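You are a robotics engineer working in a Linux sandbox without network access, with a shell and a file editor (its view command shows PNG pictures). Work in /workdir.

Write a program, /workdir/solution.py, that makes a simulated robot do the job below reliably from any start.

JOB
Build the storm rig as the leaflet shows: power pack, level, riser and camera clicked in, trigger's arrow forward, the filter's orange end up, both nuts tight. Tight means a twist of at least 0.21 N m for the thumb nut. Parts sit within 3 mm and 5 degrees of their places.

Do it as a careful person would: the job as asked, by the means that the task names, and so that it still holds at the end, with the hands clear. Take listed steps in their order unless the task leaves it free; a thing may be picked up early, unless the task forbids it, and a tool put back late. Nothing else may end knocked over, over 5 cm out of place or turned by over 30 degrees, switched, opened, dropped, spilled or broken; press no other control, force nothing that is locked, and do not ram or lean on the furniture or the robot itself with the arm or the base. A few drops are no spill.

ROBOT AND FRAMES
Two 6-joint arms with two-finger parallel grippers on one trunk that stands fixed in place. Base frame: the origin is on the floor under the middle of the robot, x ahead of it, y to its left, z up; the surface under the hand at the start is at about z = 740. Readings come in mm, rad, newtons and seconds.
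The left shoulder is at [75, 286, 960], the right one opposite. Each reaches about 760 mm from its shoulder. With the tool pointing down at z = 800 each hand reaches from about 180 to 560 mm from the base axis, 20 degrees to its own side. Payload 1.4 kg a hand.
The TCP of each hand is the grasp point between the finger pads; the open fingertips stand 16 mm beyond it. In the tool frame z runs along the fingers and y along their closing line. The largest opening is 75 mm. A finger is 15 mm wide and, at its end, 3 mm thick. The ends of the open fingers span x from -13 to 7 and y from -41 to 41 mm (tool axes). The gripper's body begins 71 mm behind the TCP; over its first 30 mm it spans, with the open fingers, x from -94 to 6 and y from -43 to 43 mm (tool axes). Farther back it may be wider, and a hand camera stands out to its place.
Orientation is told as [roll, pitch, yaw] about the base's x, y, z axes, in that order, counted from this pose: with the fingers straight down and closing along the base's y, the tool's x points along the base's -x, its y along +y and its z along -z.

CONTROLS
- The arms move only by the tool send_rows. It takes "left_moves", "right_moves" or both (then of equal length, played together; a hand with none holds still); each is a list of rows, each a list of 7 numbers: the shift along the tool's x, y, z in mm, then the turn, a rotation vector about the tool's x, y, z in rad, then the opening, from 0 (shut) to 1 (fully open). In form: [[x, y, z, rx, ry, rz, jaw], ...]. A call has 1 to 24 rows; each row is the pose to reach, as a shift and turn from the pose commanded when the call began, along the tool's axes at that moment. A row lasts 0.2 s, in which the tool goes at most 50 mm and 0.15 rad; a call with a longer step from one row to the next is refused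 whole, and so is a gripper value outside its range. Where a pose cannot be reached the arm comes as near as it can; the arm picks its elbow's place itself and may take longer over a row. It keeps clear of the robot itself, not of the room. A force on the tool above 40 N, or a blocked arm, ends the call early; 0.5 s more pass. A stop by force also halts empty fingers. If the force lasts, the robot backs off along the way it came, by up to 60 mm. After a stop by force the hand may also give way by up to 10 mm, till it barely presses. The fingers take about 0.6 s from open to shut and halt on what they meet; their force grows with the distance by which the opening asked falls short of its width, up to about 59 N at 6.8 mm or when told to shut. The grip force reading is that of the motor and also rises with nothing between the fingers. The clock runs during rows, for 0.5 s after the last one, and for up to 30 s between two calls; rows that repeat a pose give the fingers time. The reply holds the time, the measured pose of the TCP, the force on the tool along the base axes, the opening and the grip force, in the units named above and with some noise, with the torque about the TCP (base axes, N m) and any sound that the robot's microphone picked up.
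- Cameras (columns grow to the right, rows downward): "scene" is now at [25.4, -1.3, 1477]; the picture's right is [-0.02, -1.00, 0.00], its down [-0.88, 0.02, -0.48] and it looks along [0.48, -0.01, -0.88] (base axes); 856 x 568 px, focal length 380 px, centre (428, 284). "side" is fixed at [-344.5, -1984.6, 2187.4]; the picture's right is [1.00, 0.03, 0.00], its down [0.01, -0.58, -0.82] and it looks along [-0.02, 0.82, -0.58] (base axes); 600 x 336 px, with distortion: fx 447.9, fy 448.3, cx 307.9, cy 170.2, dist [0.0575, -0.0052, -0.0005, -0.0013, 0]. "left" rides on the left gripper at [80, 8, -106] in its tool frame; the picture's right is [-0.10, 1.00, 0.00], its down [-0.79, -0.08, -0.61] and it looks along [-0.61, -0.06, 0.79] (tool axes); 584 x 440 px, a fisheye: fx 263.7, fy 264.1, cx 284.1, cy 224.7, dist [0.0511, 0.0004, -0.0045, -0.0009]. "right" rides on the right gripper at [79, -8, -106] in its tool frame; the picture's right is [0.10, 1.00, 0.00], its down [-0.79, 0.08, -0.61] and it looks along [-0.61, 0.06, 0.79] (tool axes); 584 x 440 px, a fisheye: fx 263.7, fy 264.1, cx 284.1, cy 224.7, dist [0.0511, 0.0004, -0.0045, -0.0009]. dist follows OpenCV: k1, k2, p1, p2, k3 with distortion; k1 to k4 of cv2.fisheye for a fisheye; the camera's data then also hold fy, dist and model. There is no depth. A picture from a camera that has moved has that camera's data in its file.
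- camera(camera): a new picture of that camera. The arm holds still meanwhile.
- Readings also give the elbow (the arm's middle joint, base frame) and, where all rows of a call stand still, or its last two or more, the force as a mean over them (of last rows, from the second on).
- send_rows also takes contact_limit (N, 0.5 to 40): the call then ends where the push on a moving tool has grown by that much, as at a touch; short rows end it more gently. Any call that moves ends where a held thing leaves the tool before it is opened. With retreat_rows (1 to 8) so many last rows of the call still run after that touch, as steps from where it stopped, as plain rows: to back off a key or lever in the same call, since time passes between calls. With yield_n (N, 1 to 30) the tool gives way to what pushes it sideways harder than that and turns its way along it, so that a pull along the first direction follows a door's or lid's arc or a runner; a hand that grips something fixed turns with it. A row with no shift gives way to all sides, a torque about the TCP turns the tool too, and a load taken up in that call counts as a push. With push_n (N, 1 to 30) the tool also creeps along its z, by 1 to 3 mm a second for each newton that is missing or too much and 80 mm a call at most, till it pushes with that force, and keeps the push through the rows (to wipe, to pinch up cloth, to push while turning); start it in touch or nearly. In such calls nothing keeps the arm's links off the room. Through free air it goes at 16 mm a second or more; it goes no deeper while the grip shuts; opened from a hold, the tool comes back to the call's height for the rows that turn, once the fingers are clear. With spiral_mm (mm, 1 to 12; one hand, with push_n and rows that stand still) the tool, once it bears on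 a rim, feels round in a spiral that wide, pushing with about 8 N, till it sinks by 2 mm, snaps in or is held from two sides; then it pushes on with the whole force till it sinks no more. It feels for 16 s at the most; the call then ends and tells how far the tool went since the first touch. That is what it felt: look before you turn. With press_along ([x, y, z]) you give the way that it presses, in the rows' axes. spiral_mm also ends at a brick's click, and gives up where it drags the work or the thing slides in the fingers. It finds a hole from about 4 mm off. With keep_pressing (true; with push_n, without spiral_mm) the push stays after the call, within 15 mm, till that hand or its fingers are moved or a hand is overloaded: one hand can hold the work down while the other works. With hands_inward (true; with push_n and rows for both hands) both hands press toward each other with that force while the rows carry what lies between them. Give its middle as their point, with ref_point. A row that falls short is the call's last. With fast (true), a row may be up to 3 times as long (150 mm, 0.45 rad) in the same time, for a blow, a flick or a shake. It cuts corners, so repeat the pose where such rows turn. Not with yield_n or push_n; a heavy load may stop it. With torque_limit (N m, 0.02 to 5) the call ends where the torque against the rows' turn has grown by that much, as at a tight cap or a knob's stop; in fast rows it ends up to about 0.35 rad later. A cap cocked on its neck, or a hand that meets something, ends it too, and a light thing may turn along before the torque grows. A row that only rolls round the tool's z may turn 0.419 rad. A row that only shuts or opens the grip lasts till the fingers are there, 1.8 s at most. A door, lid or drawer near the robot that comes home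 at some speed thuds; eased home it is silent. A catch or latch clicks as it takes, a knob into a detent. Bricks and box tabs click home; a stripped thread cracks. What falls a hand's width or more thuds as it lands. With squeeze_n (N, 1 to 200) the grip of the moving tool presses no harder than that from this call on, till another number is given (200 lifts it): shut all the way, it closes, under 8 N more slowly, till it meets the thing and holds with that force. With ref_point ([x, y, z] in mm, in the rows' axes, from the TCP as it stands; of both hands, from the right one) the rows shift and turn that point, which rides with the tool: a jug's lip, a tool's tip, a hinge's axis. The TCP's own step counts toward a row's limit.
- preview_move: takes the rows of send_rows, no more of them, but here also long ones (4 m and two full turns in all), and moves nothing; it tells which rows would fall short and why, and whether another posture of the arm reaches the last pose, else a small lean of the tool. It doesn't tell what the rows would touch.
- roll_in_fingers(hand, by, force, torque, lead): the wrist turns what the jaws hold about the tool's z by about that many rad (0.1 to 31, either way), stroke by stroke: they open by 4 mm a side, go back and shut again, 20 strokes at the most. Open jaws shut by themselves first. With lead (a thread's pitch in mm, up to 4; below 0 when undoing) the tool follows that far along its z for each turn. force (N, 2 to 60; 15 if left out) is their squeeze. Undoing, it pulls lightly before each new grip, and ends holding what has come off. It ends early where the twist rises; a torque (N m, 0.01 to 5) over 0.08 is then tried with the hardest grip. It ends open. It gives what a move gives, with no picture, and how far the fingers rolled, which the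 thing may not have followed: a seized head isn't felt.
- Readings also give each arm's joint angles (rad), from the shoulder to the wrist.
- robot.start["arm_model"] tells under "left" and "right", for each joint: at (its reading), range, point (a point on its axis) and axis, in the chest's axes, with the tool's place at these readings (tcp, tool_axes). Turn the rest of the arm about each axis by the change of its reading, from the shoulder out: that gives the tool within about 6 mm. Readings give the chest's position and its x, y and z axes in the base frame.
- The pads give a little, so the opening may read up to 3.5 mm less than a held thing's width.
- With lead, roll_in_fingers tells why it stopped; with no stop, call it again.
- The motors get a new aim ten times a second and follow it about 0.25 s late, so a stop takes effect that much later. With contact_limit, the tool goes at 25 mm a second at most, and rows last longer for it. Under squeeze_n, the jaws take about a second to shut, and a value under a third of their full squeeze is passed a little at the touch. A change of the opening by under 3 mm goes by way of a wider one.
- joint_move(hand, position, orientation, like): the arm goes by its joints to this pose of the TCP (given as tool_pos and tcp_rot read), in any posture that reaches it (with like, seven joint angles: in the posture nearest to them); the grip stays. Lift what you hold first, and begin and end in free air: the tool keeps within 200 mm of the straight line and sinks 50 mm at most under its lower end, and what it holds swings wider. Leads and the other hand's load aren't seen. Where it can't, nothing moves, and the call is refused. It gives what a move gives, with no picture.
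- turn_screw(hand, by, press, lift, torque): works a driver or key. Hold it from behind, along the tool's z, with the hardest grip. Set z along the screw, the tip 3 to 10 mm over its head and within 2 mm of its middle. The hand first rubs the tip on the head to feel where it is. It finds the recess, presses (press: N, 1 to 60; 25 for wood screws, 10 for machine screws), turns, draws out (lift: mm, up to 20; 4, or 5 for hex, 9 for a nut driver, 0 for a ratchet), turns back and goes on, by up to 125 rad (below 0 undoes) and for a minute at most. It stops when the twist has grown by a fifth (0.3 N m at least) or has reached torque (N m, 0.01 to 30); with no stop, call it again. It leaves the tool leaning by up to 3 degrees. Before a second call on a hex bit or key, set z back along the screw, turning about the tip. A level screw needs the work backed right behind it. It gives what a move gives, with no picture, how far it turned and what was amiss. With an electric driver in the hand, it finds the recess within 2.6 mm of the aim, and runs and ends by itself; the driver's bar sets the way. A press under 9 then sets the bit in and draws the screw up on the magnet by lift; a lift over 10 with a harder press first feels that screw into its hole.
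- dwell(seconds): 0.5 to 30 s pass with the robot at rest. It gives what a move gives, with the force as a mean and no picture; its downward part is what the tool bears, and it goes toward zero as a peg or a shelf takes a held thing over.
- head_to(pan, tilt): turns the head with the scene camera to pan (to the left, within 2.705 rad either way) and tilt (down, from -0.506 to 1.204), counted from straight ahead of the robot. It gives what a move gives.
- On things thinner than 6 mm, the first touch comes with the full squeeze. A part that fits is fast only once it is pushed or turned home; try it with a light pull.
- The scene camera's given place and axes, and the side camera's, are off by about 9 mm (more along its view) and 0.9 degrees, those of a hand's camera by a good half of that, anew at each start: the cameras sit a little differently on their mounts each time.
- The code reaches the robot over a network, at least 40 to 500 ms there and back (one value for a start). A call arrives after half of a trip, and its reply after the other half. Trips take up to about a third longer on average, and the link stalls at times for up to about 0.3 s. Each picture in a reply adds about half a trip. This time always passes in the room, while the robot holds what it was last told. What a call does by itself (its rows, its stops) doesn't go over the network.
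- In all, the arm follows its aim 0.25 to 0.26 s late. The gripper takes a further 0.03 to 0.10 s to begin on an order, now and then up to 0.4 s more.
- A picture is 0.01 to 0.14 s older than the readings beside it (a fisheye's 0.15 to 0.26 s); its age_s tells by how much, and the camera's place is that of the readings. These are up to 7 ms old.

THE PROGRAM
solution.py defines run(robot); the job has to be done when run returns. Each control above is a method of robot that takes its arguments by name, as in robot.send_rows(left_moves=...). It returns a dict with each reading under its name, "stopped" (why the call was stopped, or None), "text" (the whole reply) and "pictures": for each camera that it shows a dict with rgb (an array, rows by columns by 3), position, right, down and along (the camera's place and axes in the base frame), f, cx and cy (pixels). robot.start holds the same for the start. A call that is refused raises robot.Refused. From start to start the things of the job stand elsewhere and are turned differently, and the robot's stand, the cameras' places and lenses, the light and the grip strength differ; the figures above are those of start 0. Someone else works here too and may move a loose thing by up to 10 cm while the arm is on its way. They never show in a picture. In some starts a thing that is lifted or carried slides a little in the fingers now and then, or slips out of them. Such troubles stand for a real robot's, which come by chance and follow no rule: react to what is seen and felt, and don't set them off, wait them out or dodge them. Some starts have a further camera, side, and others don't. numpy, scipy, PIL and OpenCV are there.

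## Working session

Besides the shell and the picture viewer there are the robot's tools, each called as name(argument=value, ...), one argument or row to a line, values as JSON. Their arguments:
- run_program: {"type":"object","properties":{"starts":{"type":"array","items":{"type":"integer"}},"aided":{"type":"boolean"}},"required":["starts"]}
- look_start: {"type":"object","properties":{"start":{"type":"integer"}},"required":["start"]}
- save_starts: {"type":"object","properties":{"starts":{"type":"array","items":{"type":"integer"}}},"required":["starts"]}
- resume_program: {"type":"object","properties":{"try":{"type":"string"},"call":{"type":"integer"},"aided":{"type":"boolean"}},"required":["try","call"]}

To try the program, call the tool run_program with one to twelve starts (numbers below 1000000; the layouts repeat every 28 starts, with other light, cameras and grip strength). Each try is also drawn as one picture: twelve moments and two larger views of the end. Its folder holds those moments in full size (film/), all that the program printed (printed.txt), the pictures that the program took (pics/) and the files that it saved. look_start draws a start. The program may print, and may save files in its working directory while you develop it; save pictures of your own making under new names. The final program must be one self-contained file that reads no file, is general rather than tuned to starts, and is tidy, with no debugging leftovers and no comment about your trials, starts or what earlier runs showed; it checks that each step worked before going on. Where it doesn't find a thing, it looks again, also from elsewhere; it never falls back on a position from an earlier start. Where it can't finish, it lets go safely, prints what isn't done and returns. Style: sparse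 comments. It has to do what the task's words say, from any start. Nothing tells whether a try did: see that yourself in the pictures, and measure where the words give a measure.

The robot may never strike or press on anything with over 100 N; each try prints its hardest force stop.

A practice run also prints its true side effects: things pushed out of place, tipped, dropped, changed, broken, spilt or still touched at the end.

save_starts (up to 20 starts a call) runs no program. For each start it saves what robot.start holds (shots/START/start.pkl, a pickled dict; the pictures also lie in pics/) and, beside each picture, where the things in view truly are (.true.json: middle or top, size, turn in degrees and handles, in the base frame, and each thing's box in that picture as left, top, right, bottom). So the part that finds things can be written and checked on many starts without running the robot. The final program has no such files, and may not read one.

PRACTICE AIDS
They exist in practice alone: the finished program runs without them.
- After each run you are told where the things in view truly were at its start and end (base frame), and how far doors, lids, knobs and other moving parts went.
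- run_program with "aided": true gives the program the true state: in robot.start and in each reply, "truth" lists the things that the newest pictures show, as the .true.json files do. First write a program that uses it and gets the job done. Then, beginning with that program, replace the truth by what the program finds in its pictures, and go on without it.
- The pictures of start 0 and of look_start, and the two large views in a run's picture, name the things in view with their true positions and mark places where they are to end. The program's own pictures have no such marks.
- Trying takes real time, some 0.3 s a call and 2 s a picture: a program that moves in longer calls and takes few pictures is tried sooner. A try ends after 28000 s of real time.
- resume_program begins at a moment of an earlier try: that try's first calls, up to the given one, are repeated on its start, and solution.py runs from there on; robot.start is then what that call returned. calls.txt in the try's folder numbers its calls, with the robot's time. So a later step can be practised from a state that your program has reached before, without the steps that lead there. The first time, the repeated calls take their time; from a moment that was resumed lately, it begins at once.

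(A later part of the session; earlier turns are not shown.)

```bash
cd /workdir && cat src/d_view.py src/e_arm.py src/f_belief.py
```

```text
# ---------------------------------------------------------------- pictures

def told_pose(picture):
    axes = np.array([picture[k] for k in ('right', 'down', 'along')]).T
    return pose(picture['position'], Rotation.from_matrix(axes).as_matrix())


def tone(rgb):
    """Colours in units of how much a surface's look may vary."""
    t = np.log(np.maximum(rgb, 0) + 0.2) @ np.float32([[0.9, 5, 0], [0.9, -5, -5], [0.9, 0, 5]])
    t[..., 1:] /= np.sqrt(1 + norm(t[..., 1:]) / 1.5)[..., None]
    return t.astype(np.float32)


def likeness(a, b):
    return np.exp(-0.5 * ((a - b) ** 2).sum(-1))


class View:
    """One picture, with its colours scaled so that the table is a neutral 1."""

    def __init__(self, picture, camera):
        self.camera = camera
        self.f = np.array([picture['f'], picture.get('fy', picture['f'])])
        self.c = np.array([picture['cx'], picture['cy']])
        self.fisheye = np.array(picture['dist']) if picture.get('model') == 'fisheye' else None
        self.raw = np.asarray(picture['rgb'], np.float32)
        self.size = np.array(self.raw.shape[1::-1])
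        self.blocked = np.zeros(self.raw.shape[:2], np.uint8)
        self.rgb = self.tones = None

    def balance(self, spots, white):
        """Divides by the table's colour at `spots`, which mostly show it. `white` serves if they are too few."""
        light = 1.0
        if len(spots) > 40:
            logs = np.log(self.sample(spots, cv2.blur(self.raw, (3, 3))) + 1)
            feature = np.c_[logs.mean(1) * 0.25, logs[:, 0] - logs[:, 1], logs[:, 2] - logs[:, 1]]
            crowd = (norm(feature[:, None] - feature) < 0.04).sum(1) * np.exp(2 * logs.min(1))
            like = norm(feature - feature[crowd.argmax()]) < 0.06
            white = np.exp(np.median(logs[like], 0))

            def terms(uv):
                x, y = ((uv - self.c) / 300).T
                return np.stack([1 + 0 * x, x, y, x * x, x * y, y * y], 1)
            A, b = terms(spots[like]), (logs[like] - np.log(white)).mean(1)
            w = np.ones(len(b))
            for _ in range(4):
                k = np.linalg.solve(A.T @ (A * w[:, None]) + np.eye(6), A.T @ (w * b))
                w = 1 / (1 + ((b - A @ k) / 0.03) ** 2)
            coarse = terms(grid(*(np.linspace(0, n, 16) for n in self.size))) @ k
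            coarse = np.clip(coarse, (A @ k).min(), (A @ k).max()).reshape(16, 16).T
            light = cv2.resize(np.exp(coarse), tuple(self.size))[..., None]
        self.rgb = (self.raw / white / light).astype(np.float32)
        self.tones = tone(cv2.GaussianBlur(self.rgb, (0, 0), 0.6))
        return white

    def block(self, X, radii):
        X = apply(inv(self.camera.T), X)
        for uv, x, r in zip(self.project(X), X, radii):
            if x[2] > r:
                cv2.circle(self.blocked, tuple(uv.astype(int).tolist()), int(r * self.f[0] / x[2]) + 3, 1, -1)

    def project(self, X):
        if self.fisheye is None:
            return self.c + self.f * X[..., :2] / np.maximum(X[..., 2:], 1)
        r = np.hypot(X[..., 0], X[..., 1]) + 1e-9
        t = np.minimum(np.arctan2(r, X[..., 2]), 1.5)
        return self.c + self.f * X[..., :2] * (t * np.polyval([*self.fisheye[::-1], 1], t * t) / r)[..., None]

    def rays(self, uv):
        m = (np.asarray(uv, float) - self.c) / self.f
        if self.fisheye is None:
            return unit(np.concatenate([m, np.ones_like(m[..., :1])], -1))
        r = t = norm(m)[..., None] + 1e-9
        for _ in range(5):
            t = r / np.polyval([*self.fisheye[::-1], 1], t * t)
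        return np.concatenate([m / r * np.sin(t), np.cos(t)], -1)

    def pixel(self, X):
        return self.project(apply(inv(self.camera.T), X))

    def sample(self, uv, image):
        flat = np.asarray(uv, np.float32).reshape(-1, 2)
        if not len(flat):
            return np.zeros(np.shape(uv)[:-1] + image.shape[2:])
        spots = np.resize(flat, (-(-len(flat) // 512), 512, 2))
        out = cv2.remap(image, spots, None, cv2.INTER_LINEAR, borderMode=cv2.BORDER_REPLICATE)
        return out.reshape(-1, *image.shape[2:])[:len(flat)].reshape(np.shape(uv)[:-1] + image.shape[2:])

    def shows(self, uv, margin=3):
        inside = ((uv > margin) & (uv < self.size - 1 - margin)).all(-1)
        if self.fisheye is not None:
            inside &= norm(uv - self.c) < 296 - margin
        return inside & (self.sample(uv, self.blocked) == 0)


def first_hits(scene, dirs, shrink=0.0, up=EZ):
    """Casts rays from the camera into a list of (shape, pose in the camera's frame)."""
    best, owner = np.full(len(dirs), np.inf), np.full(len(dirs), -1)
    colour, normal = np.tile([0.92, 0.92, 0.92, 1], (len(dirs), 1)), np.zeros((len(dirs), 3))
    for i, (shape, M) in enumerate(scene):
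        t, which, n = shape.cast(-M[:3, 3] @ M[:3, :3], dirs @ M[:3, :3], shrink)
        m = t < best
        best[m], owner[m], colour[m], normal[m] = t[m], i, shape.colours[which[m]], n[m] @ M[:3, :3].T
    shade = colour[:, 3] + (1 - colour[:, 3]) * np.maximum(normal @ up, 0)
    return best, owner, colour[:, :3] * shade[:, None], normal


def thinned(index, most):
    return index[np.unique(np.linspace(0, len(index) - 1, min(most, len(index))).astype(int))]


class Match:
    """Compares parts, a list of (shape, pose in the subject's frame), with a picture.

    M stands for the subject's pose in the camera's frame; `others` may hide it.
    """

    def __init__(self, view, parts, others):
        self.view, self.parts, self.others, self.up = view, parts, others, view.camera.T[2, :3]
        self.skin = np.vstack([apply(L, shape.skin) for shape, L in parts])
        self.middle = (self.skin.min(0) + self.skin.max(0)) / 2
        self.reach = norm(self.skin - self.middle).max()

    def size(self, M):
        return self.view.f[0] * self.reach / max(norm(apply(M, self.middle)), self.reach)

    def nearby(self, M, extra=0.0):
        def cone(X, reach):
            return unit(X), np.arcsin(reach / norm(X)) if reach < norm(X) else PI
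        axis, width = cone(apply(M, self.middle), self.reach)
        cones = [cone(apply(N, shape.middle), shape.reach) for shape, N in self.others]
        return [other for other, (a, w) in zip(self.others, cones) if np.arccos(min(a @ axis, 1)) < width + w + extra]

    def edges(self, M, others, most):
        """The edge points that the picture should show, with the colours to either side."""
        view, own = self.view, [(shape, M @ L) for shape, L in self.parts]
        rows = []
        for (shape, L), (_, N) in zip(self.parts, own):
            P, T, fillet, keep = shape.outline(inv(N)[:3, 3])
            rows.append(np.c_[apply(L, P), T @ L[:3, :3].T, fillet][keep])
        rows = np.vstack(rows)
        P, fillet, X = rows[:, :3], rows[:, 6], apply(M, rows[:, :3])
        uv = view.project(X)
        along = view.project(X + rows[:, 3:6] @ M[:3, :3].T) - uv
        index = thinned(np.flatnonzero(view.shows(uv) & (X[:, 2] > 5) & (norm(along) > 0.12)), 3 * most)
        scene = own + others
        index = thinned(index[first_hits(scene, unit(X[index]), 0.3)[0] > norm(X[index]) - 0.5 - 1.5 * fillet[index]], most)
        uv, normal = uv[index], unit(along[index]) @ [[0, 1], [-1, 0]]
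        aside = normal * (1.2 + 0.45 * fillet[index] * view.f[0] / norm(X[index]))[:, None]
        sides = first_hits(scene, view.rays(np.vstack([uv - aside, uv + aside])), up=self.up)
        (t0, t1), (o0, o1), (c0, c1), (n0, n1) = (np.split(x, 2) for x in sides)
        strong = norm(c1 - c0) > 0.2
        crease = ((n0 * n1).sum(1) < 0.8) | (o0 != o1) | (np.abs(np.minimum(t0, 1e4) - np.minimum(t1, 1e4)) > 8)
        real = (strong | crease) & ((o0 >= 0) & (o0 < len(own)) | (o1 >= 0) & (o1 < len(own)))
        return Edges(view, P[index][real], uv[real], normal[real], (c1 - c0)[real])

    def face(self, M, others, most):
        """Pixels that the parts should cover, their colours, and which of them nothing else hides."""
        view, own = self.view, [(shape, M @ L) for shape, L in self.parts]
        uv = np.clip(view.project(apply(M, self.skin)), -100, view.size + 100)
        lo, hi = uv.min(0) - 1, uv.max(0) + 1
        step = max(1.0, np.sqrt(np.prod(hi - lo) / (3 * most)))
        uv = grid(*(np.arange(a + step / 2, b, step) for a, b in zip(lo, hi)))
        depth, owner, colour, _ = first_hits(own, view.rays(uv), up=self.up)
        index = thinned(np.flatnonzero(owner >= 0), most)
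        free = view.shows(uv[index]) & (first_hits(others, view.rays(uv[index]))[0] > depth[index])
        return uv[index], colour[index], free

    def colours(self, M):
        """The share of the parts that is in sight, and how well its colours agree. Near the hand it may lie in shadow."""
        uv, colours, free = self.face(M, self.nearby(M), 400)
        if free.sum() < 5:
            return 0.0, 0.0
        shades = (1, 0.75, 0.5) if norm(apply(M, self.middle)) < 180 else (1,)
        shown = self.view.sample(uv[free], self.view.tones)
        return free.mean(), max(likeness(shown, tone(shade * colours[free])).mean() for shade in shades)

    def pixel_rates(self, M):
        moved = self.view.project(apply(M @ twist(np.vstack([np.zeros(6), 1e-4 * np.eye(6)])), self.middle))
        return moved[0], (moved[1:] - moved[0]).T / 1e-4

    def search(self, M, spread, turns):
        """Shifts and turns the parts' look across the picture. Gives (score, pose) for each turn."""
        view, size = self.view, self.size(M)
        centre, J = self.pixel_rates(M)
        C = J @ spread @ J.T + np.eye(2)
        span = np.minimum(3 * np.sqrt(np.diag(C)), 110)
        step = max(np.clip(size / 22, 1, 3.5), np.sqrt(span.prod() / 350))
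        shifts = grid(*(np.arange(-(s // step), s // step + 1) * step for s in span))
        far = ((shifts @ np.linalg.inv(C)) * shifts).sum(1)
        shifts, far = shifts[far < 9.5][:, None], far[far < 9.5]
        soft = cv2.GaussianBlur(view.rgb, (0, 0), 0.5 * step)
        hiders = self.hiders(M, centre, span + 1.3 * size)
        found = []
        for turn in turns:
            N = M @ pose(self.middle) @ spin(2, turn) @ pose(-self.middle)
            edges, (uv, colours, _) = self.edges(N, [], 110), self.face(N, [], 90)
            if len(edges.uv) < 6 or len(uv) < 4:
                continue
            at, across = edges.uv + shifts, (0.7 + 0.8 * step) * edges.normal
            response = np.minimum(edges.response(view.sample(at + across, soft) - view.sample(at - across, soft)), 1)
            alike = likeness(view.sample(uv + shifts, view.tones), tone(colours))
            score = 1 - 0.012 * far
            for value, where, weight in ((response, at, edges.trust), (alike, uv + shifts, np.ones(len(uv)))):
                score = score * ((value + (0.4 - value) * view.sample(where, hiders)) @ weight) / weight.sum()
            found.append((score.max(), self.steer(N, spread, centre + shifts[score.argmax(), 0])))
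        return found

    def hiders(self, M, centre, span):
        """1 at the pixels about `centre` where something lies before the parts."""
        view = self.view
        mask = np.ones(view.blocked.shape, np.float32)
        lo, hi = np.maximum(centre - span, 1).astype(int), np.minimum(centre + span, view.size - 1).astype(int)
        if (hi > lo + 1).all():
            counts = np.minimum(hi - lo, 70)
            uv = grid(*(np.linspace(a, b, n) for a, b, n in zip(lo, hi - 1, counts)))
            depth = first_hits(self.nearby(M, span.max() / view.f[0]), view.rays(uv))[0]
            hidden = (depth < norm(apply(M, self.middle)) + 0.3 * self.reach) | ~view.shows(uv, 1)
            mask[lo[1]:hi[1], lo[0]:hi[0]] = cv2.resize(np.float32(hidden.reshape(counts).T), tuple(hi - lo))
        return mask

    def steer(self, M, spread, target):
        for _ in range(3):
            centre, J = self.pixel_rates(M)
            M = M @ twist(spread @ J.T @ np.linalg.solve(J @ spread @ J.T + 0.1 * np.eye(2), target - centre))
        return M

    def refine(self, M, prior, spread, reaches):
        """Fits the pose to the picture's edges. Gives it, the share of the edges found, and what they tell (6x6)."""
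        stiff, others = np.linalg.inv(spread), self.nearby(M, 0.05)
        for reach in reaches:
            edges = self.edges(M, others, 450)
            if len(edges.uv) < 10:
                return M, 0.0, np.zeros((6, 6))
            offset, quality = edges.offsets(reach)
            length = edges.trust.sum() * min(1.0, 6 * self.size(M) / len(offset))
            weight = quality * edges.trust * min(length, 60) / edges.trust.sum() / 0.45 ** 2
            for width in np.linspace(reach, max(0.3 * reach, 0.6), 4):
                J, moved = edges.rates(M)
                miss = offset - moved
                w = weight / (1 + (miss / width) ** 2) ** 2
                info = J.T @ (J * w[:, None])
                M = M @ twist(np.linalg.solve(info + stiff, J.T @ (w * miss) + stiff @ untwist(inv(M) @ prior)))
        return M, np.average((quality > 0.3) & (np.abs(miss) < 1.2), weights=edges.trust ** 2), info


class Edges:
    def __init__(self, view, P, uv, normal, change):
        self.view, self.P, self.uv, self.normal, self.change = view, P, uv, normal, change
        self.strong = norm(change) > 0.2
        self.trust = np.where(self.strong, 1.0, 0.2)

    def response(self, step):
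        """How well the colour steps (..., edge, 3) match the expected ones; 1 is well."""
        signed = np.einsum('...ij,ij->...i', step, unit(self.change) / (0.1 + 0.3 * norm(self.change))[:, None])
        return np.where(self.strong, np.maximum(signed, 0), norm(step) / 0.25)

    def offsets(self, reach):
        """Distance along each normal to the best matching step in the picture, and its quality."""
        s = np.arange(-reach - 1.5, reach + 1.6, 0.5)
        across, side = self.uv + s[:, None, None] * self.normal, self.normal @ [[0, 1], [-1, 0]]
        profile = sum(self.view.sample(across + k * side, self.view.rgb) for k in (-1, 0, 1)) / 3
        response = self.response(profile[4:] - profile[:-4])
        a, b, c, s = response[:-2], response[1:-1], response[2:], s[3:-3]
        merit = np.where((b >= a) & (b > c), np.minimum(b, 1.2) + 0.1 * b, 0) * np.exp(-(s[:, None] / reach) ** 2)
        k, n = merit.argmax(0), np.arange(len(side))
        a, b, c = a[k, n], b[k, n], c[k, n]
        offset = s[k] + 0.25 * np.clip((a - c) / np.minimum(a - 2 * b + c, -1e-6), -1, 1)
        return offset, np.where(merit[k, n] > 0, np.clip((b - 0.2) / 0.6, 0, 1), 0)

    def rates(self, M):
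        X = apply(M, self.P)
        uv = self.view.project(X)
        grad = ((self.view.project(X + 0.1 * M[:3, :3].T[:, None]) - uv) * self.normal).sum(-1).T * 10
        return np.hstack([grad, np.cross(self.P, grad)]), ((uv - self.uv) * self.normal).sum(1)


# ---------------------------------------------------------------- arm model

LIMITS = np.array([[-2.583, 3.019], [-1.536, 2.059], [0.45, 3.054], [-1.536, 1.536], [0.15, 2.99], [-2.059, 2.059]])
UPPER_ARM, FOREARM, ELBOW_BEND, WRIST = 264.0, np.hypot(60, 245), np.arctan2(60, 245), 74.0
FLANGE = pose((44, 0, 166.4))
TOOL_DOWN = pose(R=np.diag([-1.0, 1, -1]))
FULL_OPENING = 75.0
# Sections of a finger: z, back x, front x, thickness.
FINGER = np.array([(16, -5.3, 4.5, 2.9), (2, -17.8, 4.7, 5.2), (-14, -28.2, 5.6, 7.8), (-34, -41.1, 5.0, 16.9),
                   (-52, -57.1, 5.4, 23.9), (-62, -95, 7, 25), (-76, -95, 7, 25)])


def link_frames(side, q):
    """Frames of the upper arm, forearm, wrist and tool for joint angles (..., 6)."""
    q = np.moveaxis(q, -1, 0)
    upper = pose((60, -300 * side, 960)) @ spin(2, side * q[0]) @ pose((20, 0, 0)) @ spin(1, q[1])
    fore = upper @ pose((0, 0, UPPER_ARM)) @ spin(1, q[2])
    wrist = fore @ pose((-60, 0, 245)) @ spin(1, q[3]) @ pose((0, 0, WRIST))
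    tool = wrist @ spin(0, side * q[4]) @ spin(1, q[5]) @ spin(0, -side * PI / 2) @ FLANGE
    return upper, fore, wrist, tool


def joint_angles(side, T):
    hand = T @ inv(FLANGE) @ spin(0, side * PI / 2)
    x, y, z = np.moveaxis(hand[..., :3, 3] - (60, -300 * side, 960), -1, 0)
    heading = np.arctan2(y, x)
    M = spin(2, -heading) @ hand
    pitch = np.arctan2(side * M[..., 0, 1], side * M[..., 2, 1]) % (2 * PI)
    r, z = np.hypot(x, y) - 20 - WRIST * np.sin(pitch), z - WRIST * np.cos(pitch)
    elbow = np.arccos(np.clip((r * r + z * z - UPPER_ARM ** 2 - FOREARM ** 2) / (2 * UPPER_ARM * FOREARM), -1, 1))
    shoulder = np.arctan2(r, z) - np.arctan2(FOREARM * np.sin(elbow), UPPER_ARM + FOREARM * np.cos(elbow))
    return np.stack([side * heading, shoulder, elbow + ELBOW_BEND, pitch - shoulder - elbow - ELBOW_BEND,
                     np.arccos(np.clip(M[..., 1, 1], -1, 1)), np.arctan2(side * M[..., 1, 0], -side * M[..., 1, 2])], -1)


def joint_room(q):
    return np.minimum(q - LIMITS[:, 0], LIMITS[:, 1] - q).min(-1)


def levers(q):
    """How far the hand's weight acts from each joint, in units of 300 mm."""
    pitch = q[..., 1:4].sum(-1)
    wrist = (WRIST + 76 * np.sin(q[..., 4])) * np.sin(pitch)
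    elbow = wrist + FOREARM * np.sin(q[..., 1] + q[..., 2] - ELBOW_BEND)
    roll = -76 * np.cos(q[..., 4]) * np.cos(pitch)
    return np.stack([0 * roll, elbow + UPPER_ARM * np.sin(q[..., 1]), elbow, wrist, roll, 0 * roll], -1) / 300


class Kinematics:
    """The true pose of a tool for its joint readings."""
    OFFSET, SAG, BASE, TIP, SLACK, LOAD = (slice(k, k + 6) for k in range(0, 36, 6))
    MEAN = np.r_[np.zeros(6), 0, 0, 0.02, 0.03, 0.01, 0, np.zeros(6), 2.4, 0, -2.9, np.zeros(15)]
    SPREAD = np.r_[0.01, 0.01, 0.015, 0.035, 0.03, 0.04, 0, 0.01, 0.01, 0.015, 0.02, 0,
                   9, 4, 4, 0.008, 0.008, 0.003, 2, 1.5, 2, 0.005, 0.005, 0.005, np.full(6, 0.002), np.zeros(6)]

    def __init__(self, side, values):
        self.side, self.values = side, values
        root = pose((60, -300 * side, 960))
        self.base, self.tip = root @ twist(values[..., self.BASE]) @ inv(root), twist(values[..., self.TIP])

    def bend(self, q):
        v = self.values
        return v[..., self.OFFSET] + v[..., self.SLACK] + (v[..., self.SAG] + v[..., self.LOAD]) * levers(q)

    def frames(self, q):
        *links, tool = (self.base @ T for T in link_frames(self.side, q + self.bend(q)))
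        return *links, tool @ self.tip

    def joints(self, T):
        true = joint_angles(self.side, inv(self.base) @ T @ inv(self.tip))
        return true - self.bend(true - self.bend(true - self.bend(true)))


def finger_shape(side, sections):
    rings = [[(b, 0, z), (f, 0, z), (f, side * t, z), (b, side * 0.6 * t, z)][::side] for z, b, f, t in sections]
    return Shape([prism(BLACK, low, high) for high, low in zip(rings, rings[1:])])


FINGER_TIPS = {side: finger_shape(side, FINGER[:5]) for side in (-1, 1)}
FINGER_ROOTS = {side: finger_shape(side, np.array([(-49, -58, 8, 25), (-76, -95, 10, 28)])) for side in (-1, 1)}
GRIPPER_BODY = Shape([box(BLACK, (-95, 10), 92, (-125, -62))], 20)


def fingers(shapes, opening):
    return [(shape, pose((0, side * opening / 2, 0))) for side, shape in shapes.items()]


def finger_balls():
    balls = []
    for z in (14.5, 9, 2, -6, -15, -26, -39, -53, -68):
        back, front, thick = (np.interp(-z, -FINGER[:, 0], FINGER[:, k]) for k in (1, 2, 3))
        r, back = thick / 2, back - 3
        balls += [(x, r, z, r) for x in np.linspace(back + r, front + 1 - r, int((front - back) / (7 + r)) + 2)]
    return np.array(balls)


FINGER_BALLS = finger_balls()
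# Balls (x, y, z, radius) that fill each link, in the link's frame.
HAND_BALLS = np.array([(x, y, -82, 16) for x in (-80, -55, -30, -7) for y in (-31, 0, 31)]
                      + [(-44, 0, z, 33) for z in (-105, -135, -166)]
                      + [(-82, 0, -108, 18), (5, 0, -120, 16), (30, 0, -120, 16), (55, 0, -120, 18), (88, 0, -118, 26)])
WRIST_BALLS = np.array([(-72, 0, 0, 42), (-35, 0, -25, 35), (0, 0, -74, 45)])
FOREARM_BALLS = np.array([(0, 0, 0, 55), (-50, 0, 10, 58), (-50, 0, 55, 55), (-55, 0, 100, 50), (-60, 0, 145, 46),
                          (-60, 0, 190, 44)])
UPPER_BALLS = np.array([(0, 0, z, 45) for z in range(-90, 220, 50)])


def hand_balls(opening):
    finger = FINGER_BALLS + (0, opening / 2, 0, 0)
    return np.vstack([finger, finger * (1, -1, 1, 1), HAND_BALLS])


def segment_distance(X, a, b):
    """From points (n, m, 3) to the segments from a to b, each (3) or (n, 3)."""
    a, d = np.asarray(a, float)[..., None, :], (np.asarray(b, float) - a)[..., None, :]
    s = np.clip(((X - a) * d).sum(-1) / (d * d).sum(-1), 0, 1)
    return norm(X - a - s[..., None] * d)


# ---------------------------------------------------------------- what the robot believes

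class Belief:
    """A Kalman filter over the small errors of every frame: arms, cameras and things."""

    def __init__(self):
        self.frames, self.P = [], np.zeros((0, 0))

    def add(self, frame, spread):
        first = len(self.P)
        self.frames.append(frame)
        self.P = block_diag(self.P, np.diag(np.square(spread)))
        return np.arange(first, len(self.P))

    def relation(self, frame, base=None):
        """How the errors move `frame` against `base`, along the frame's own axes."""
        return adjoint(inv(frame.T)) @ (frame.jacobian() - (base.jacobian() if base else 0))

    def spread(self, frame, base=None):
        H = self.relation(frame, base)
        return H @ self.P @ H.T

    def correct(self, H, prior, shift, posterior):
        """Takes in that the quantity H, expected within `prior`, lies at `shift`, within `posterior`."""
        gain = self.P @ H.T @ np.linalg.inv(prior)
        self.P -= gain @ (prior - posterior) @ gain.T
        self.P = (self.P + self.P.T) / 2
        change = gain @ shift
        for frame in self.frames:
            frame.nudge(change[frame.slot])

    def measure(self, H, miss, noise):
        S, N = H @ self.P @ H.T, np.diag(np.square(noise))
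        self.correct(H, S + N, miss, 0 * N)

    def loosen(self, slot, spread, keep=1.0):
        keep = np.broadcast_to(keep, len(slot))
        self.P[slot] *= keep[:, None]
        self.P[:, slot] *= keep
        self.P[slot, slot] += np.square(spread)


class Frame:
    """A pose on a parent frame, or in the room."""

    def __init__(self, belief, local, spread, parent=None):
        self.belief, self.local, self.parent = belief, local, parent
        self.slot = belief.add(self, spread)

    @property
    def T(self):
        return self.parent.T @ self.local if self.parent else self.local

    def jacobian(self):
        J = self.parent.jacobian() if self.parent else np.zeros((6, len(self.belief.P)))
        J[:, self.slot] += adjoint(self.T)
        return J

    def nudge(self, change):
        self.local = self.local @ twist(change)

    def reset(self, parent, local, spread):
        self.parent, self.local = parent, local
        self.belief.loosen(self.slot, spread, keep=0)

    def hand_over(self, parent, spread):
        H, P = self.belief.relation(self, parent), self.belief.P
        P[self.slot] = H @ P
        P[:, self.slot] = P @ H.T
        self.parent, self.local = parent, inv(parent.T) @ self.T if parent else self.T
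        self.belief.loosen(self.slot, spread)

    def rides_on(self, other):
        return self is other or isinstance(self.parent, Frame) and self.parent.rides_on(other) or self.parent is other


class Thing(Frame):
    def __init__(self, belief, kind):
        super().__init__(belief, np.eye(4), np.zeros(6))
        self.kind, self.shape = kind, kind.shape
        self.known = self.examined = False
        self.not_at, self.setbacks = [], Counter()

    def lose(self):
        self.reset(None, standing(*self.T[:2, 3], yaw_of(self.T)), np.zeros(6))
        self.known = False

    def doubt(self, base):
        """By how much its outside may lie off against another frame, in mm."""
        v = np.diag(self.belief.spread(self, base))
        return 1.5 * np.sqrt(v[:2].max() + (0 if self.kind.round else v[5] * self.shape.hi[:2].max() ** 2))


class Arm:
    def __init__(self, belief, name):
        self.belief, self.name, self.side = belief, name, 1 if name == 'right' else -1
        self.kin = Kinematics(self.side, Kinematics.MEAN)
        self.slot = belief.add(self, Kinematics.SPREAD)
        self.q, self.opening, self.jaw = np.zeros(6), FULL_OPENING, FULL_OPENING
        self.held = self.grip = self.camera = None
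        self.aim = np.eye(4)
        self.nudge(0)
        self.grasp = Frame(belief, np.eye(4), np.zeros(6), self)

    def nudge(self, change):
        self.kin = Kinematics(self.side, self.kin.values + change)
        self.T, self.rates = self.kin.frames(self.q)[3], None

    def jacobian(self):
        if self.rates is None:
            others = Kinematics(self.side, self.kin.values + 1e-5 * np.eye(len(self.slot)))
            self.rates = untwist(others.frames(self.q)[3] @ inv(self.T)).T / 1e-5
        J = np.zeros((6, len(self.belief.P)))
        J[:, self.slot] = self.rates
        return J

    def forget(self, part, keep, spread):
        change = np.zeros(len(self.slot))
        change[part] = self.kin.values[part] * (keep - 1)
        self.belief.loosen(self.slot[part], spread, keep)
        self.nudge(change)

    def read(self, told):
        """Takes a new reading of the tool's pose. The play in a joint changes as the joint turns."""
        q = joint_angles(self.side, told)
        keep, self.q = np.exp(-np.abs(q - self.q) / 0.03), q
        self.forget(Kinematics.SLACK, keep, Kinematics.SPREAD[Kinematics.SLACK] * np.sqrt(1 - keep ** 2))

    def bear(self, mass):
        self.forget(Kinematics.LOAD, 0.0, 0.015 * mass * (Kinematics.SPREAD[Kinematics.SAG] > 0))

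    def holds(self):
        width = self.grip.width
        return max(width - (4.5 if self.grip.fine else 7), 0.35) < self.opening < width + (2.5 if self.grip.fine else 8)

    def told(self, q):
        return link_frames(self.side, q)[3]
```

```bash
cd /workdir && cat src/g_plan.py
```

```text
# ---------------------------------------------------------------- planning

Way = namedtuple('Way', 'cost arm grip')
Ghost = namedtuple('Ghost', 'shape number')
BACK_OFF, NUT_BACK_OFF, HOVER, CRUISE = 55.0, 28.0, 10.0, 18.0


def open_for(grip, play=9.0):
    return min(FULL_OPENING, grip.width + 2 * play)


@lru_cache(None)
def usable_grips(kind):
    """The grips at which the hand touches the part with its pads alone."""
    def free(grip, opening, backs, least):
        balls = hand_balls(opening)
        X = apply(grip.T @ pose(np.outer(backs, -EZ)), balls[:, :3])
        return (kind.shape.distance(X.reshape(-1, 3)).reshape(len(backs), -1) - balls[:, 3]).min() > least
    return [g for g in kind.grips if free(g, g.width + 1, [0], 0) and free(g, open_for(g), range(0, 60, 8), 1.5)]


def distances(layout, X, r, horizon=45.0):
    """From balls at X (..., 3) to the table and to a layout: {thing: (pose, doubt)}."""
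    shape, r = X.shape[:-1], np.broadcast_to(r, X.shape[:-1]).ravel()
    X = X.reshape(-1, 3)
    d = np.full(len(X), horizon)
    for thing, (T, doubt) in layout.items():
        s = thing.shape
        local = (X - T[:3, 3]) @ T[:3, :3]
        outside = np.maximum(s.lo - local, local - s.hi)
        near = np.flatnonzero(np.maximum(np.maximum(outside[:, 0], outside[:, 1]), outside[:, 2]) - r - doubt < d)
        if len(near):
            d[near] = np.minimum(d[near], s.distance(local[near]) - r[near] - doubt)
    return d.reshape(shape)


def arm_balls(arm, q, opening, load=()):
    """Places (n, m, 3) and radii of the balls that fill the hand, its load, the wrist and the forearm."""
    upper, fore, wrist, tool = arm.kin.frames(q)
    hand = np.vstack([hand_balls(opening), np.c_[np.reshape(load, (-1, 3)), np.zeros(len(load))]])
    groups = ((tool, hand), (wrist, WRIST_BALLS), (fore, FOREARM_BALLS))
    X = np.concatenate([apply(T, B[:, :3]) for T, B in groups], 1)
    return X, np.concatenate([B[:, 3] for _, B in groups]), len(hand), (upper[:, :3, 3], fore[:, :3, 3])


def clearance(arm, q, opening, layout, load=(), other=None):
    """How far the arm stays from things and from the table, and whether it keeps off the robot."""
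    X, r, hand, upper_arm = arm_balls(arm, q, opening, load)
    things, table = distances(layout, X, r).min(1), (X[..., 2] - r).min(1) - TABLE
    own = [SHELF.distance(X.reshape(-1, 3)).reshape(X.shape[:2]) - r - 9,
           segment_distance(X, (-60, 0, 800), (-60, 0, 1600)) - r - 60,
           segment_distance(X[:, :hand], *upper_arm) - r[:hand] - 38]
    own += [segment_distance(X[:, :hand + 1], (60, y, 860), (60, y, 958)) - r[:hand + 1] - 72 for y in (-300, 300)]
    if other is not None:
        frames = other.kin.frames(other.q)
        joints = [f[:3, 3] for f in frames[:3]] + [apply(frames[3], (0, 0, -60))]
        own += [segment_distance(X, a, b) - r - size for a, b, size in zip(joints, joints[1:], (60, 100, 115))]
    return things, table, np.min([d.min(1) for d in own], 0)


def grip_costs(arm, grip, kind, T, layout, offsets, play=9.0, margin=1.0, back=BACK_OFF):
    """For each twin of a part at T: the cost of holding it by `grip`, also when it is moved by `offsets`."""
    tools = kind.twins @ grip.T
    backs = tools[:, None] @ pose(np.outer([0.35, 0.7, 1], -back * EZ))
    carried = pose(offsets) @ tools[:, None]
    q = arm.kin.joints(T @ np.concatenate([carried, pose(offsets[0]) @ backs], 1))
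    room = joint_room(q).min(1)
    costs, fit = np.full(len(tools), np.inf), np.flatnonzero(room > 0.045 * margin)
    if len(fit):
        things, table, own = (d.reshape(len(fit), -1).min(1)
                              for d in clearance(arm, q[fit].reshape(-1, 6), open_for(grip, play), layout))
        cost = grip.cost + 2 * np.clip(1 - room[fit] / 0.35, 0, 1) ** 2 + 3 * np.clip(1 - things / 14, 0, 1) ** 2
        costs[fit] = np.where(np.min([things, table, own], 0) > 5 * margin - 3.5, cost, np.inf)
    return costs


def lift_offsets(kind):
    return np.outer([0, 0.5, 1], (kind.lift + HOVER) * EZ)


def seat_offsets(kind):
    start = kind.entry + HOVER * unit(kind.entry)
    return np.array([kind.drop * EZ, (kind.drop * EZ + start) / 2, start, start + 10 * EZ])


def pick_costs(arm, grip, kind, T, layout, margin=1.0):
    return grip_costs(arm, grip, kind, T, layout, lift_offsets(kind), 9.0, margin)


def seat_costs(arm, grip, kind, T, layout, margin=1.0):
    back = NUT_BACK_OFF if kind is NUT else BACK_OFF
    return grip_costs(arm, grip, kind, T, layout, seat_offsets(kind), 4.0, margin, back)


def ways(costs, arms, kind, T, layout, fine=False):
    """The cost of each (arm, grip) that works at T."""
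    found = {(arm, grip): costs(arm, grip, kind, T, layout).min()
             for arm in arms for grip in usable_grips(kind) if grip.fine or not fine}
    return {key: cost for key, cost in found.items() if np.isfinite(cost)}


def can_pick(arms, kind, T, layout):
    """Whether a part at T can be taken with some room to spare."""
    layout = {thing: (place, doubt + 6) for thing, (place, doubt) in layout.items()}
    return any(np.isfinite(pick_costs(arm, grip, kind, T, layout, 1.2).min())
               for grip in sorted(usable_grips(kind), key=lambda grip: grip.cost) for arm in arms)


def roomy(arm, tools, opening, layout):
    """Which of many tool poses the arm can take, and what their lack of room costs."""
    q = arm.kin.joints(tools)
    index = np.flatnonzero(joint_room(q) > 0.06)[:1500]
    things, table, own = clearance(arm, q[index], opening, layout)
    cost = 3 * np.clip(1 - things / 20, 0, 1) ** 2 + 2 * np.clip(1 - joint_room(q[index]) / 0.35, 0, 1) ** 2
    free = np.min([things, table, own], 0) > 2
    return index[free], cost[free]


def pinches(kind, grip):
    """Whether both fingertips would bear on the part, and nothing else of the hand."""
    def gaps(opening):
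        balls = hand_balls(opening)
        return kind.shape.distance(apply(grip.T, balls[:, :3])) - balls[:, 3], balls
    inside, balls = gaps(grip.width - 4)
    pads = [(inside < 0) & (balls[:, 2] > -10) & (side * balls[:, 1] > 0) for side in (-1, 1)]
    return (min(pad.sum() for pad in pads) > 2 and gaps(grip.width + 7)[0].min() > 0
            and gaps(open_for(grip))[0].min() > 2)


def odd_ways(arms, kind, T, layout, rng, count=30000):
    """Like `ways`, with grips that sit a little askew, for a part that is hard to get at."""
    base, wobble = rng.integers(len(kind.grips), size=count), rng.uniform(-1, 1, (count, 6))
    tools = (rng.choice(kind.twins, count) @ np.array([grip.T for grip in kind.grips])[base] @ pose(8 * EZ)
             @ twist(wobble * (8, 0, 4, 0.15, 0.35, 0.2)) @ pose(-8 * EZ))
    extra = 4 + 1.5 * norm(wobble[:, [0, 3, 5]])
    found = {}
    for arm in arms:
        index, cost = roomy(arm, T @ tools, min(FULL_OPENING, 18 + min(grip.width for grip in kind.grips)), layout)
        grips = (Grip(tools[i], kind.grips[base[i]].width, False, extra[i]) for i in index[np.argsort(cost + extra[index])])
        for grip in itertools.islice((grip for grip in grips if pinches(kind, grip)), 40):
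            found[arm, grip] = pick_costs(arm, grip, kind, T, layout).min()
    return {key: cost for key, cost in found.items() if np.isfinite(cost)}


def best_way(first, second):
    both = [Way(first[key] + second[key], *key) for key in first if key in second]
    return min(both, key=lambda way: way.cost, default=None)


def reach_costs(kind, keys, poses, offsets):
    """A quick bound from reach alone: the cost (poses, keys) of each (arm, grip)."""
    costs = np.empty((len(poses), len(keys)))
    for i, (arm, grip) in enumerate(keys):
        tools = pose(offsets[[0, -1]])[:, None] @ kind.twins[::2 if kind.round else 1] @ grip.T
        room = joint_room(arm.kin.joints(poses[:, None, None] @ tools)).min(1).max(1)
        costs[:, i] = np.where(room > 0.05, grip.cost + 2 * np.clip(1 - room / 0.35, 0, 1) ** 2, np.inf)
    return costs


def without(layout, *things):
    return {t: place for t, place in layout.items() if not any(t.rides_on(thing) for thing in things)}


def footprint(shape):
    points = shape.skin[np.unique(np.round(shape.skin[:, :2] / 16), axis=0, return_index=True)[1]]
    return points * (1, 1, 0)


def flat_distances(layout, X):
    """From points on the table to the outlines of things seen from above."""
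    d = np.full(X.shape[:-1], np.inf)
    for thing, (T, doubt) in layout.items():
        local = (X - T[:3, 3]) @ T[:3, :3]
        outside = np.maximum(thing.shape.lo - local, local - thing.shape.hi)[..., :2]
        d = np.minimum(d, norm(np.maximum(outside, 0)) + np.minimum(outside.max(-1), 0) - doubt)
    return d


def free_spots(kind, layout, table, rng, count=250):
    """Poses on the table with room around them, and how much."""
    x, y = rng.uniform(np.maximum(table[0], (200, -800)), np.minimum(table[1], (620, 800)), (count * 8, 2)).T
    poses = standing(x, y, rng.uniform(-PI, PI, len(x)))
    X = apply(poses, footprint(kind.shape))
    inside = np.minimum(X[..., :2] - table[0], table[1] - X[..., :2]).min((1, 2))
    room = np.minimum(flat_distances(layout, X).min(1), np.minimum(inside, X[..., 0].min(1) - 190) + 5)
    keep = np.flatnonzero(room > 18)[:count]
    return poses[keep], room[keep]


def stopover(kind, first, second, layout, later, table, rng):
    """A spot that one of the `first` ways can serve, and one of the `second` can take from with `later` in place."""
    layouts = layout, {**layout, **later}
    spots, room = free_spots(kind, layouts[1], table, rng)
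    if not (first and second and len(spots)):
        return None, None
    sides = [sorted(found, key=found.get)[:14] for found in (first, second)]
    bounds = [reach_costs(kind, keys, spots, lift_offsets(kind)) + [found[key] for key in keys]
              for found, keys in zip((first, second), sides)]
    extra = 2 * np.clip(1 - room / 60, 0, 1)
    bound = bounds[0].min(1) + bounds[1].min(1) + extra
    best = np.inf, None, None
    for i in np.argsort(bound)[:40]:
        if bound[i] >= best[0] - 0.5:
            break
        put, take = (best_way(found, {key: pick_costs(*key, kind, spots[i], things, 1.2).min()
                                      for key in (keys[j] for j in np.argsort(b[i])[:4])})
                     for found, keys, b, things in zip((first, second), sides, bounds, layouts))
        if put.cost + take.cost + extra[i] < best[0]:
            best = put.cost + take.cost + extra[i], put._replace(cost=put.cost + take.cost), spots[i]
    return best[1:]


def drag_plan(arms, kind, T, layout, rng, count=20000):
    """How shut fingertips can draw a flat part to where it can be picked up: the way, and the shift."""
    heading, lean, roll = rng.uniform((-PI, 0, -PI), (PI, 1.15, PI), (count, 3)).T
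    tools = pose(kind.top) @ spin(2, heading) @ spin(1, lean) @ TOOL_DOWN @ spin(2, roll) @ pose(-FINGER[0, 0] * EZ)
    shifts = [length * np.array([np.cos(a), np.sin(a), 0]) for length in (50, 80, 120, 160) for a in np.arange(0, 6.2, 0.3)]
    hooks = sorted((cost + lean[i], k, i) for k, arm in enumerate(arms) for i, cost in zip(*roomy(arm, T @ tools, 0, layout)))
    for shift in shifts:
        path = pose(np.outer(np.linspace(0, 1, 9), shift)) @ T
        if (flat_distances(layout, apply(path[1:], footprint(kind.shape))).min() > 8
                and can_pick(arms, kind, path[-1], layout)):
            for cost, k, i in hooks[:30]:
                poses = np.concatenate([path @ tools[i], raised(path[[0, -1]], 25) @ tools[i]])
                if len(roomy(arms[k], poses, 0, layout)[0]) == len(poses):
                    return Way(cost, arms[k], Grip(tools[i], 0, False, cost)), shift
    return None, None


def joint_line(arm, a, b, step=9.0):
    ends = arm.told(np.array([a, b]))
    length = norm(ends[0, :3, 3] - ends[1, :3, 3]) + 150 * norm(b - a)
    return np.linspace(a, b, int(length / step) + 2)


def route(arm, goal, opening, layout, load, other, rng, floor):
    """Joint readings that lead the arm to `goal`, closely spaced, and the room at each; None if there is no way."""
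    ends = np.array([arm.q, goal])
    tips = arm.kin.frames(ends)[3]

    def rooms(q):
        things, table, own = clearance(arm, q, opening, layout, load, other)
        return np.stack([things, table + TABLE - floor, own + CRUISE], 1)
    at_ends = rooms(ends)

    def fits(q):
        away = norm(arm.kin.frames(q)[3][:, None, :3, 3] - tips[:, :3, 3])
        needed = np.minimum(CRUISE, (at_ends - 1.5 + np.maximum(away - 10, 0)[..., None] * (0.25, 0.5, 0.25)).min(1))
        return (rooms(q) >= needed).all(1)

    for count in (0, 40, 160)[:2 if floor > TABLE else 3]:
        lifted = [arm.kin.joints(raised(T @ pose((0, 0, -back)), height))
                  for T in tips for back, height in ((0, 30), (0, 70), (0, 130), (50, 0), (90, 40))]
        mixed = ends[0] + rng.uniform(-0.15, 1.15, (count, 1)) * (goal - ends[0])
        mixed += rng.normal(size=(count, 6)) * 0.25 - rng.uniform(size=(count, 1)) * (0, 0.7, 0.3, -0.5, 0, 0)
        nodes = np.vstack([lifted, mixed])
        nodes = nodes[joint_room(nodes) > 0.03]
        nodes = np.vstack([ends, nodes[fits(nodes)] if len(nodes) else nodes])
        lengths = norm((nodes[:, None] - nodes) * (1, 1, 0.8, 0.5, 0.5, 0.4)) + 0.05
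        passed = set()
        for _ in range(40 + 2 * count):
            before = dijkstra(lengths, indices=1, return_predecessors=True)[1]
            if before[0] < 0:
                break
            chain = [0]
            while chain[-1] != 1:
                chain.append(before[chain[-1]])
            for a, b in zip(chain, chain[1:]):
                if (a, b) not in passed and not fits(joint_line(arm, nodes[a], nodes[b])).all():
                    lengths[a, b] = lengths[b, a] = np.inf
                    break
                passed.add((a, b))
            else:
                path = np.vstack([joint_line(arm, nodes[a], nodes[b], 4.0)[1:] for a, b in zip(chain, chain[1:])])
                return path, (rooms(path)[:, :2] + (0, floor - TABLE)).min(1)
    return None


def steps_of(kind):
    return [step for step, (what, _, _) in enumerate(STEPS) if what is kind]


def place_on_plate(step):
    _, under, at = STEPS[step]
    return pose(at) if under is None else place_on_plate(under) @ pose(at)


def lane(arm, T):
    """A layout that keeps the table free between an arm and a part."""
    line = np.array([60, -300 * arm.side, TABLE]) - T[:3, 3]
    return {Ghost(Shape([box(GREY, (-80, 300), 220, (0, 1))], 50), -1): (standing(*T[:2, 3], np.arctan2(line[1], line[0])), 0)}


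def rig_before(step, plate):
    """The layout of the parts that sit on the plate when a step comes."""
    return {Ghost(STEPS[s][0].shape, s): (plate @ place_on_plate(s), 1.0) for s in range(step)}


def slide(A, B, steps):
    """Poses on the table that lead from A to B."""
    s = np.linspace(0, 1, steps)
    x, y, z = (A[:3, 3] + np.outer(s, B[:3, 3] - A[:3, 3])).T
    return standing(x, y, yaw_of(A) + s * wrap(yaw_of(B) - yaw_of(A)), z)


def plate_way(arms, path, layout):
    found = [Way(max(grip_costs(arm, grip, PLATE, T, layout, np.array([0 * EZ, 8 * EZ]))[0] for T in path), arm, grip)
             for arm in arms for grip in usable_grips(PLATE)
             if joint_room(arm.kin.joints(path @ grip.T)).min() > 0.1]
    return min((way for way in found if np.isfinite(way.cost)), key=lambda way: way.cost, default=None)


def wrist_play(arm, seats):
    """Over how many rad the hand can turn a nut at each of these seats, if it can bring one there."""
    tools = pose(seat_offsets(NUT)[[0, -1]])[:, None] @ NUT.twins @ usable_grips(NUT)[0].T
    free = (joint_room(arm.kin.joints(seats[:, None, None] @ tools)) > 0.08).sum(-1)
    return free[:, 0] * (free[:, 1] > 1) * NUT.period


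def pairing_cost(picks, seats):
    """The least total cost of taking like parts to their seats. Each entry holds the costs (..., keys)."""
    return np.min([sum((a + b).min(-1) for a, b in zip(order, seats)) for order in itertools.permutations(picks)], 0)


def reach_bound(arms, poses, layout):
    """For each pose of the plate: what reach alone adds to the cost of the later steps."""
    cost = 0
    for kind in (HOLDER, TRIGGER, *FILTERS, POST, ROOF):
        keys = [(arm, grip) for arm in arms for grip in usable_grips(kind) if grip.fine]
        seats = [reach_costs(kind, keys, poses @ place_on_plate(step), seat_offsets(kind)) for step in steps_of(kind)]
        picks = [np.minimum(reach_costs(kind, keys, part.T[None], lift_offsets(kind)), 50 if part.parent else 2.5)
                 for part in layout if part.kind is kind]
        cost = cost + pairing_cost(picks, seats)
    return cost


def racked_cost(arms, T, layout):
    """The cost of the parts that go from their stands to the plate at T, since they cannot be set down on the way."""
    cost, fixed = 0, {thing: place for thing, place in layout.items() if thing.parent or not thing.kind.grips}
    for kind in (*FILTERS, POST):
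        keys = [(arm, grip) for arm in arms for grip in usable_grips(kind)]
        picks = [ways(pick_costs, arms, kind, part.T, without(fixed, part)) for part in layout if part.kind is kind]
        seats = [ways(seat_costs, arms, kind, T @ place_on_plate(step), rig_before(step, T)) for step in steps_of(kind)]
        cost += pairing_cost(*([np.array([found.get(key, 25) for key in keys]) for found in side] for side in (picks, seats)))
    return cost


def plate_plan(arms, plate, layout, table):
    """Where the plate should lie for the hands to reach every seat, and which parts lie in its way."""
    here, yaws = plate.T, np.radians([-135, -120, -105, -90, -75, -60, -45])
    x, y, yaw = grid(np.arange(max(table[0][0] + 95, 300), 470, 20), np.arange(-420, 161, 20), [*yaws, yaw_of(here)]).T
    poses = np.vstack([here[None], standing(x, y, yaw)])
    play = np.min([np.max([wrist_play(arm, poses @ place_on_plate(step)) for arm in arms], 0) for step in steps_of(NUT)], 0)
    poses, play = poses[play > 1.9], play[play > 1.9]
    paths = np.array([slide(here, T, 9) for T in poses])
    moved = norm((poses - here).reshape(-1, 16)) > 0
    cost = (moved + norm(poses[:, :3, 3] - here[:3, 3]) / 250 + np.abs(wrap(yaw_of(poses) - yaw_of(here)))
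            + np.minimum(4, 3 * wrap(yaw_of(poses) + PI / 2) ** 2) + 2 * np.clip(3.4 - play, 0, None))
    corners = apply(poses, grid([-125, 125], [-85, 85], [0]))[..., :2]
    cost[moved & (np.minimum(corners - np.maximum(table[0], (195, -1000)), table[1] - corners).min((1, 2)) < 0)] = np.inf
    in_way = {}
    for thing, (T, doubt) in without(layout, plate).items():
        local = apply(inv(paths[:, 1:]), apply(T, footprint(thing.shape)))
        in_way[thing] = moved & ((np.abs(local[..., :2]) - (125, 85)).max(-1).min((1, 2)) < 10 + doubt)
        shiftable = thing.kind.grips and thing.parent is None
        cost[in_way[thing]] += 1.3 + (thing.shape.reach / 60) ** 2 if shiftable else np.inf
    index = np.flatnonzero(np.isfinite(cost))
    cost[index] += reach_bound(arms, poses[index], layout)
    found = []
    for i in sorted(index, key=cost.__getitem__)[:150]:
        blockers = [thing for thing in in_way if in_way[thing][i]]
        if not moved[i] or plate_way(arms, paths[i], without(layout, plate, *blockers)):
            found.append((cost[i] + 0.7 * racked_cost(arms, poses[i], layout), poses[i], blockers))
        if len(found) >= 30 or len(found) >= 8 and min(f[0] for f in found) < cost[i] + 12:
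            break
    return min(found, key=lambda f: f[0], default=(0, here, []))[1:]
```

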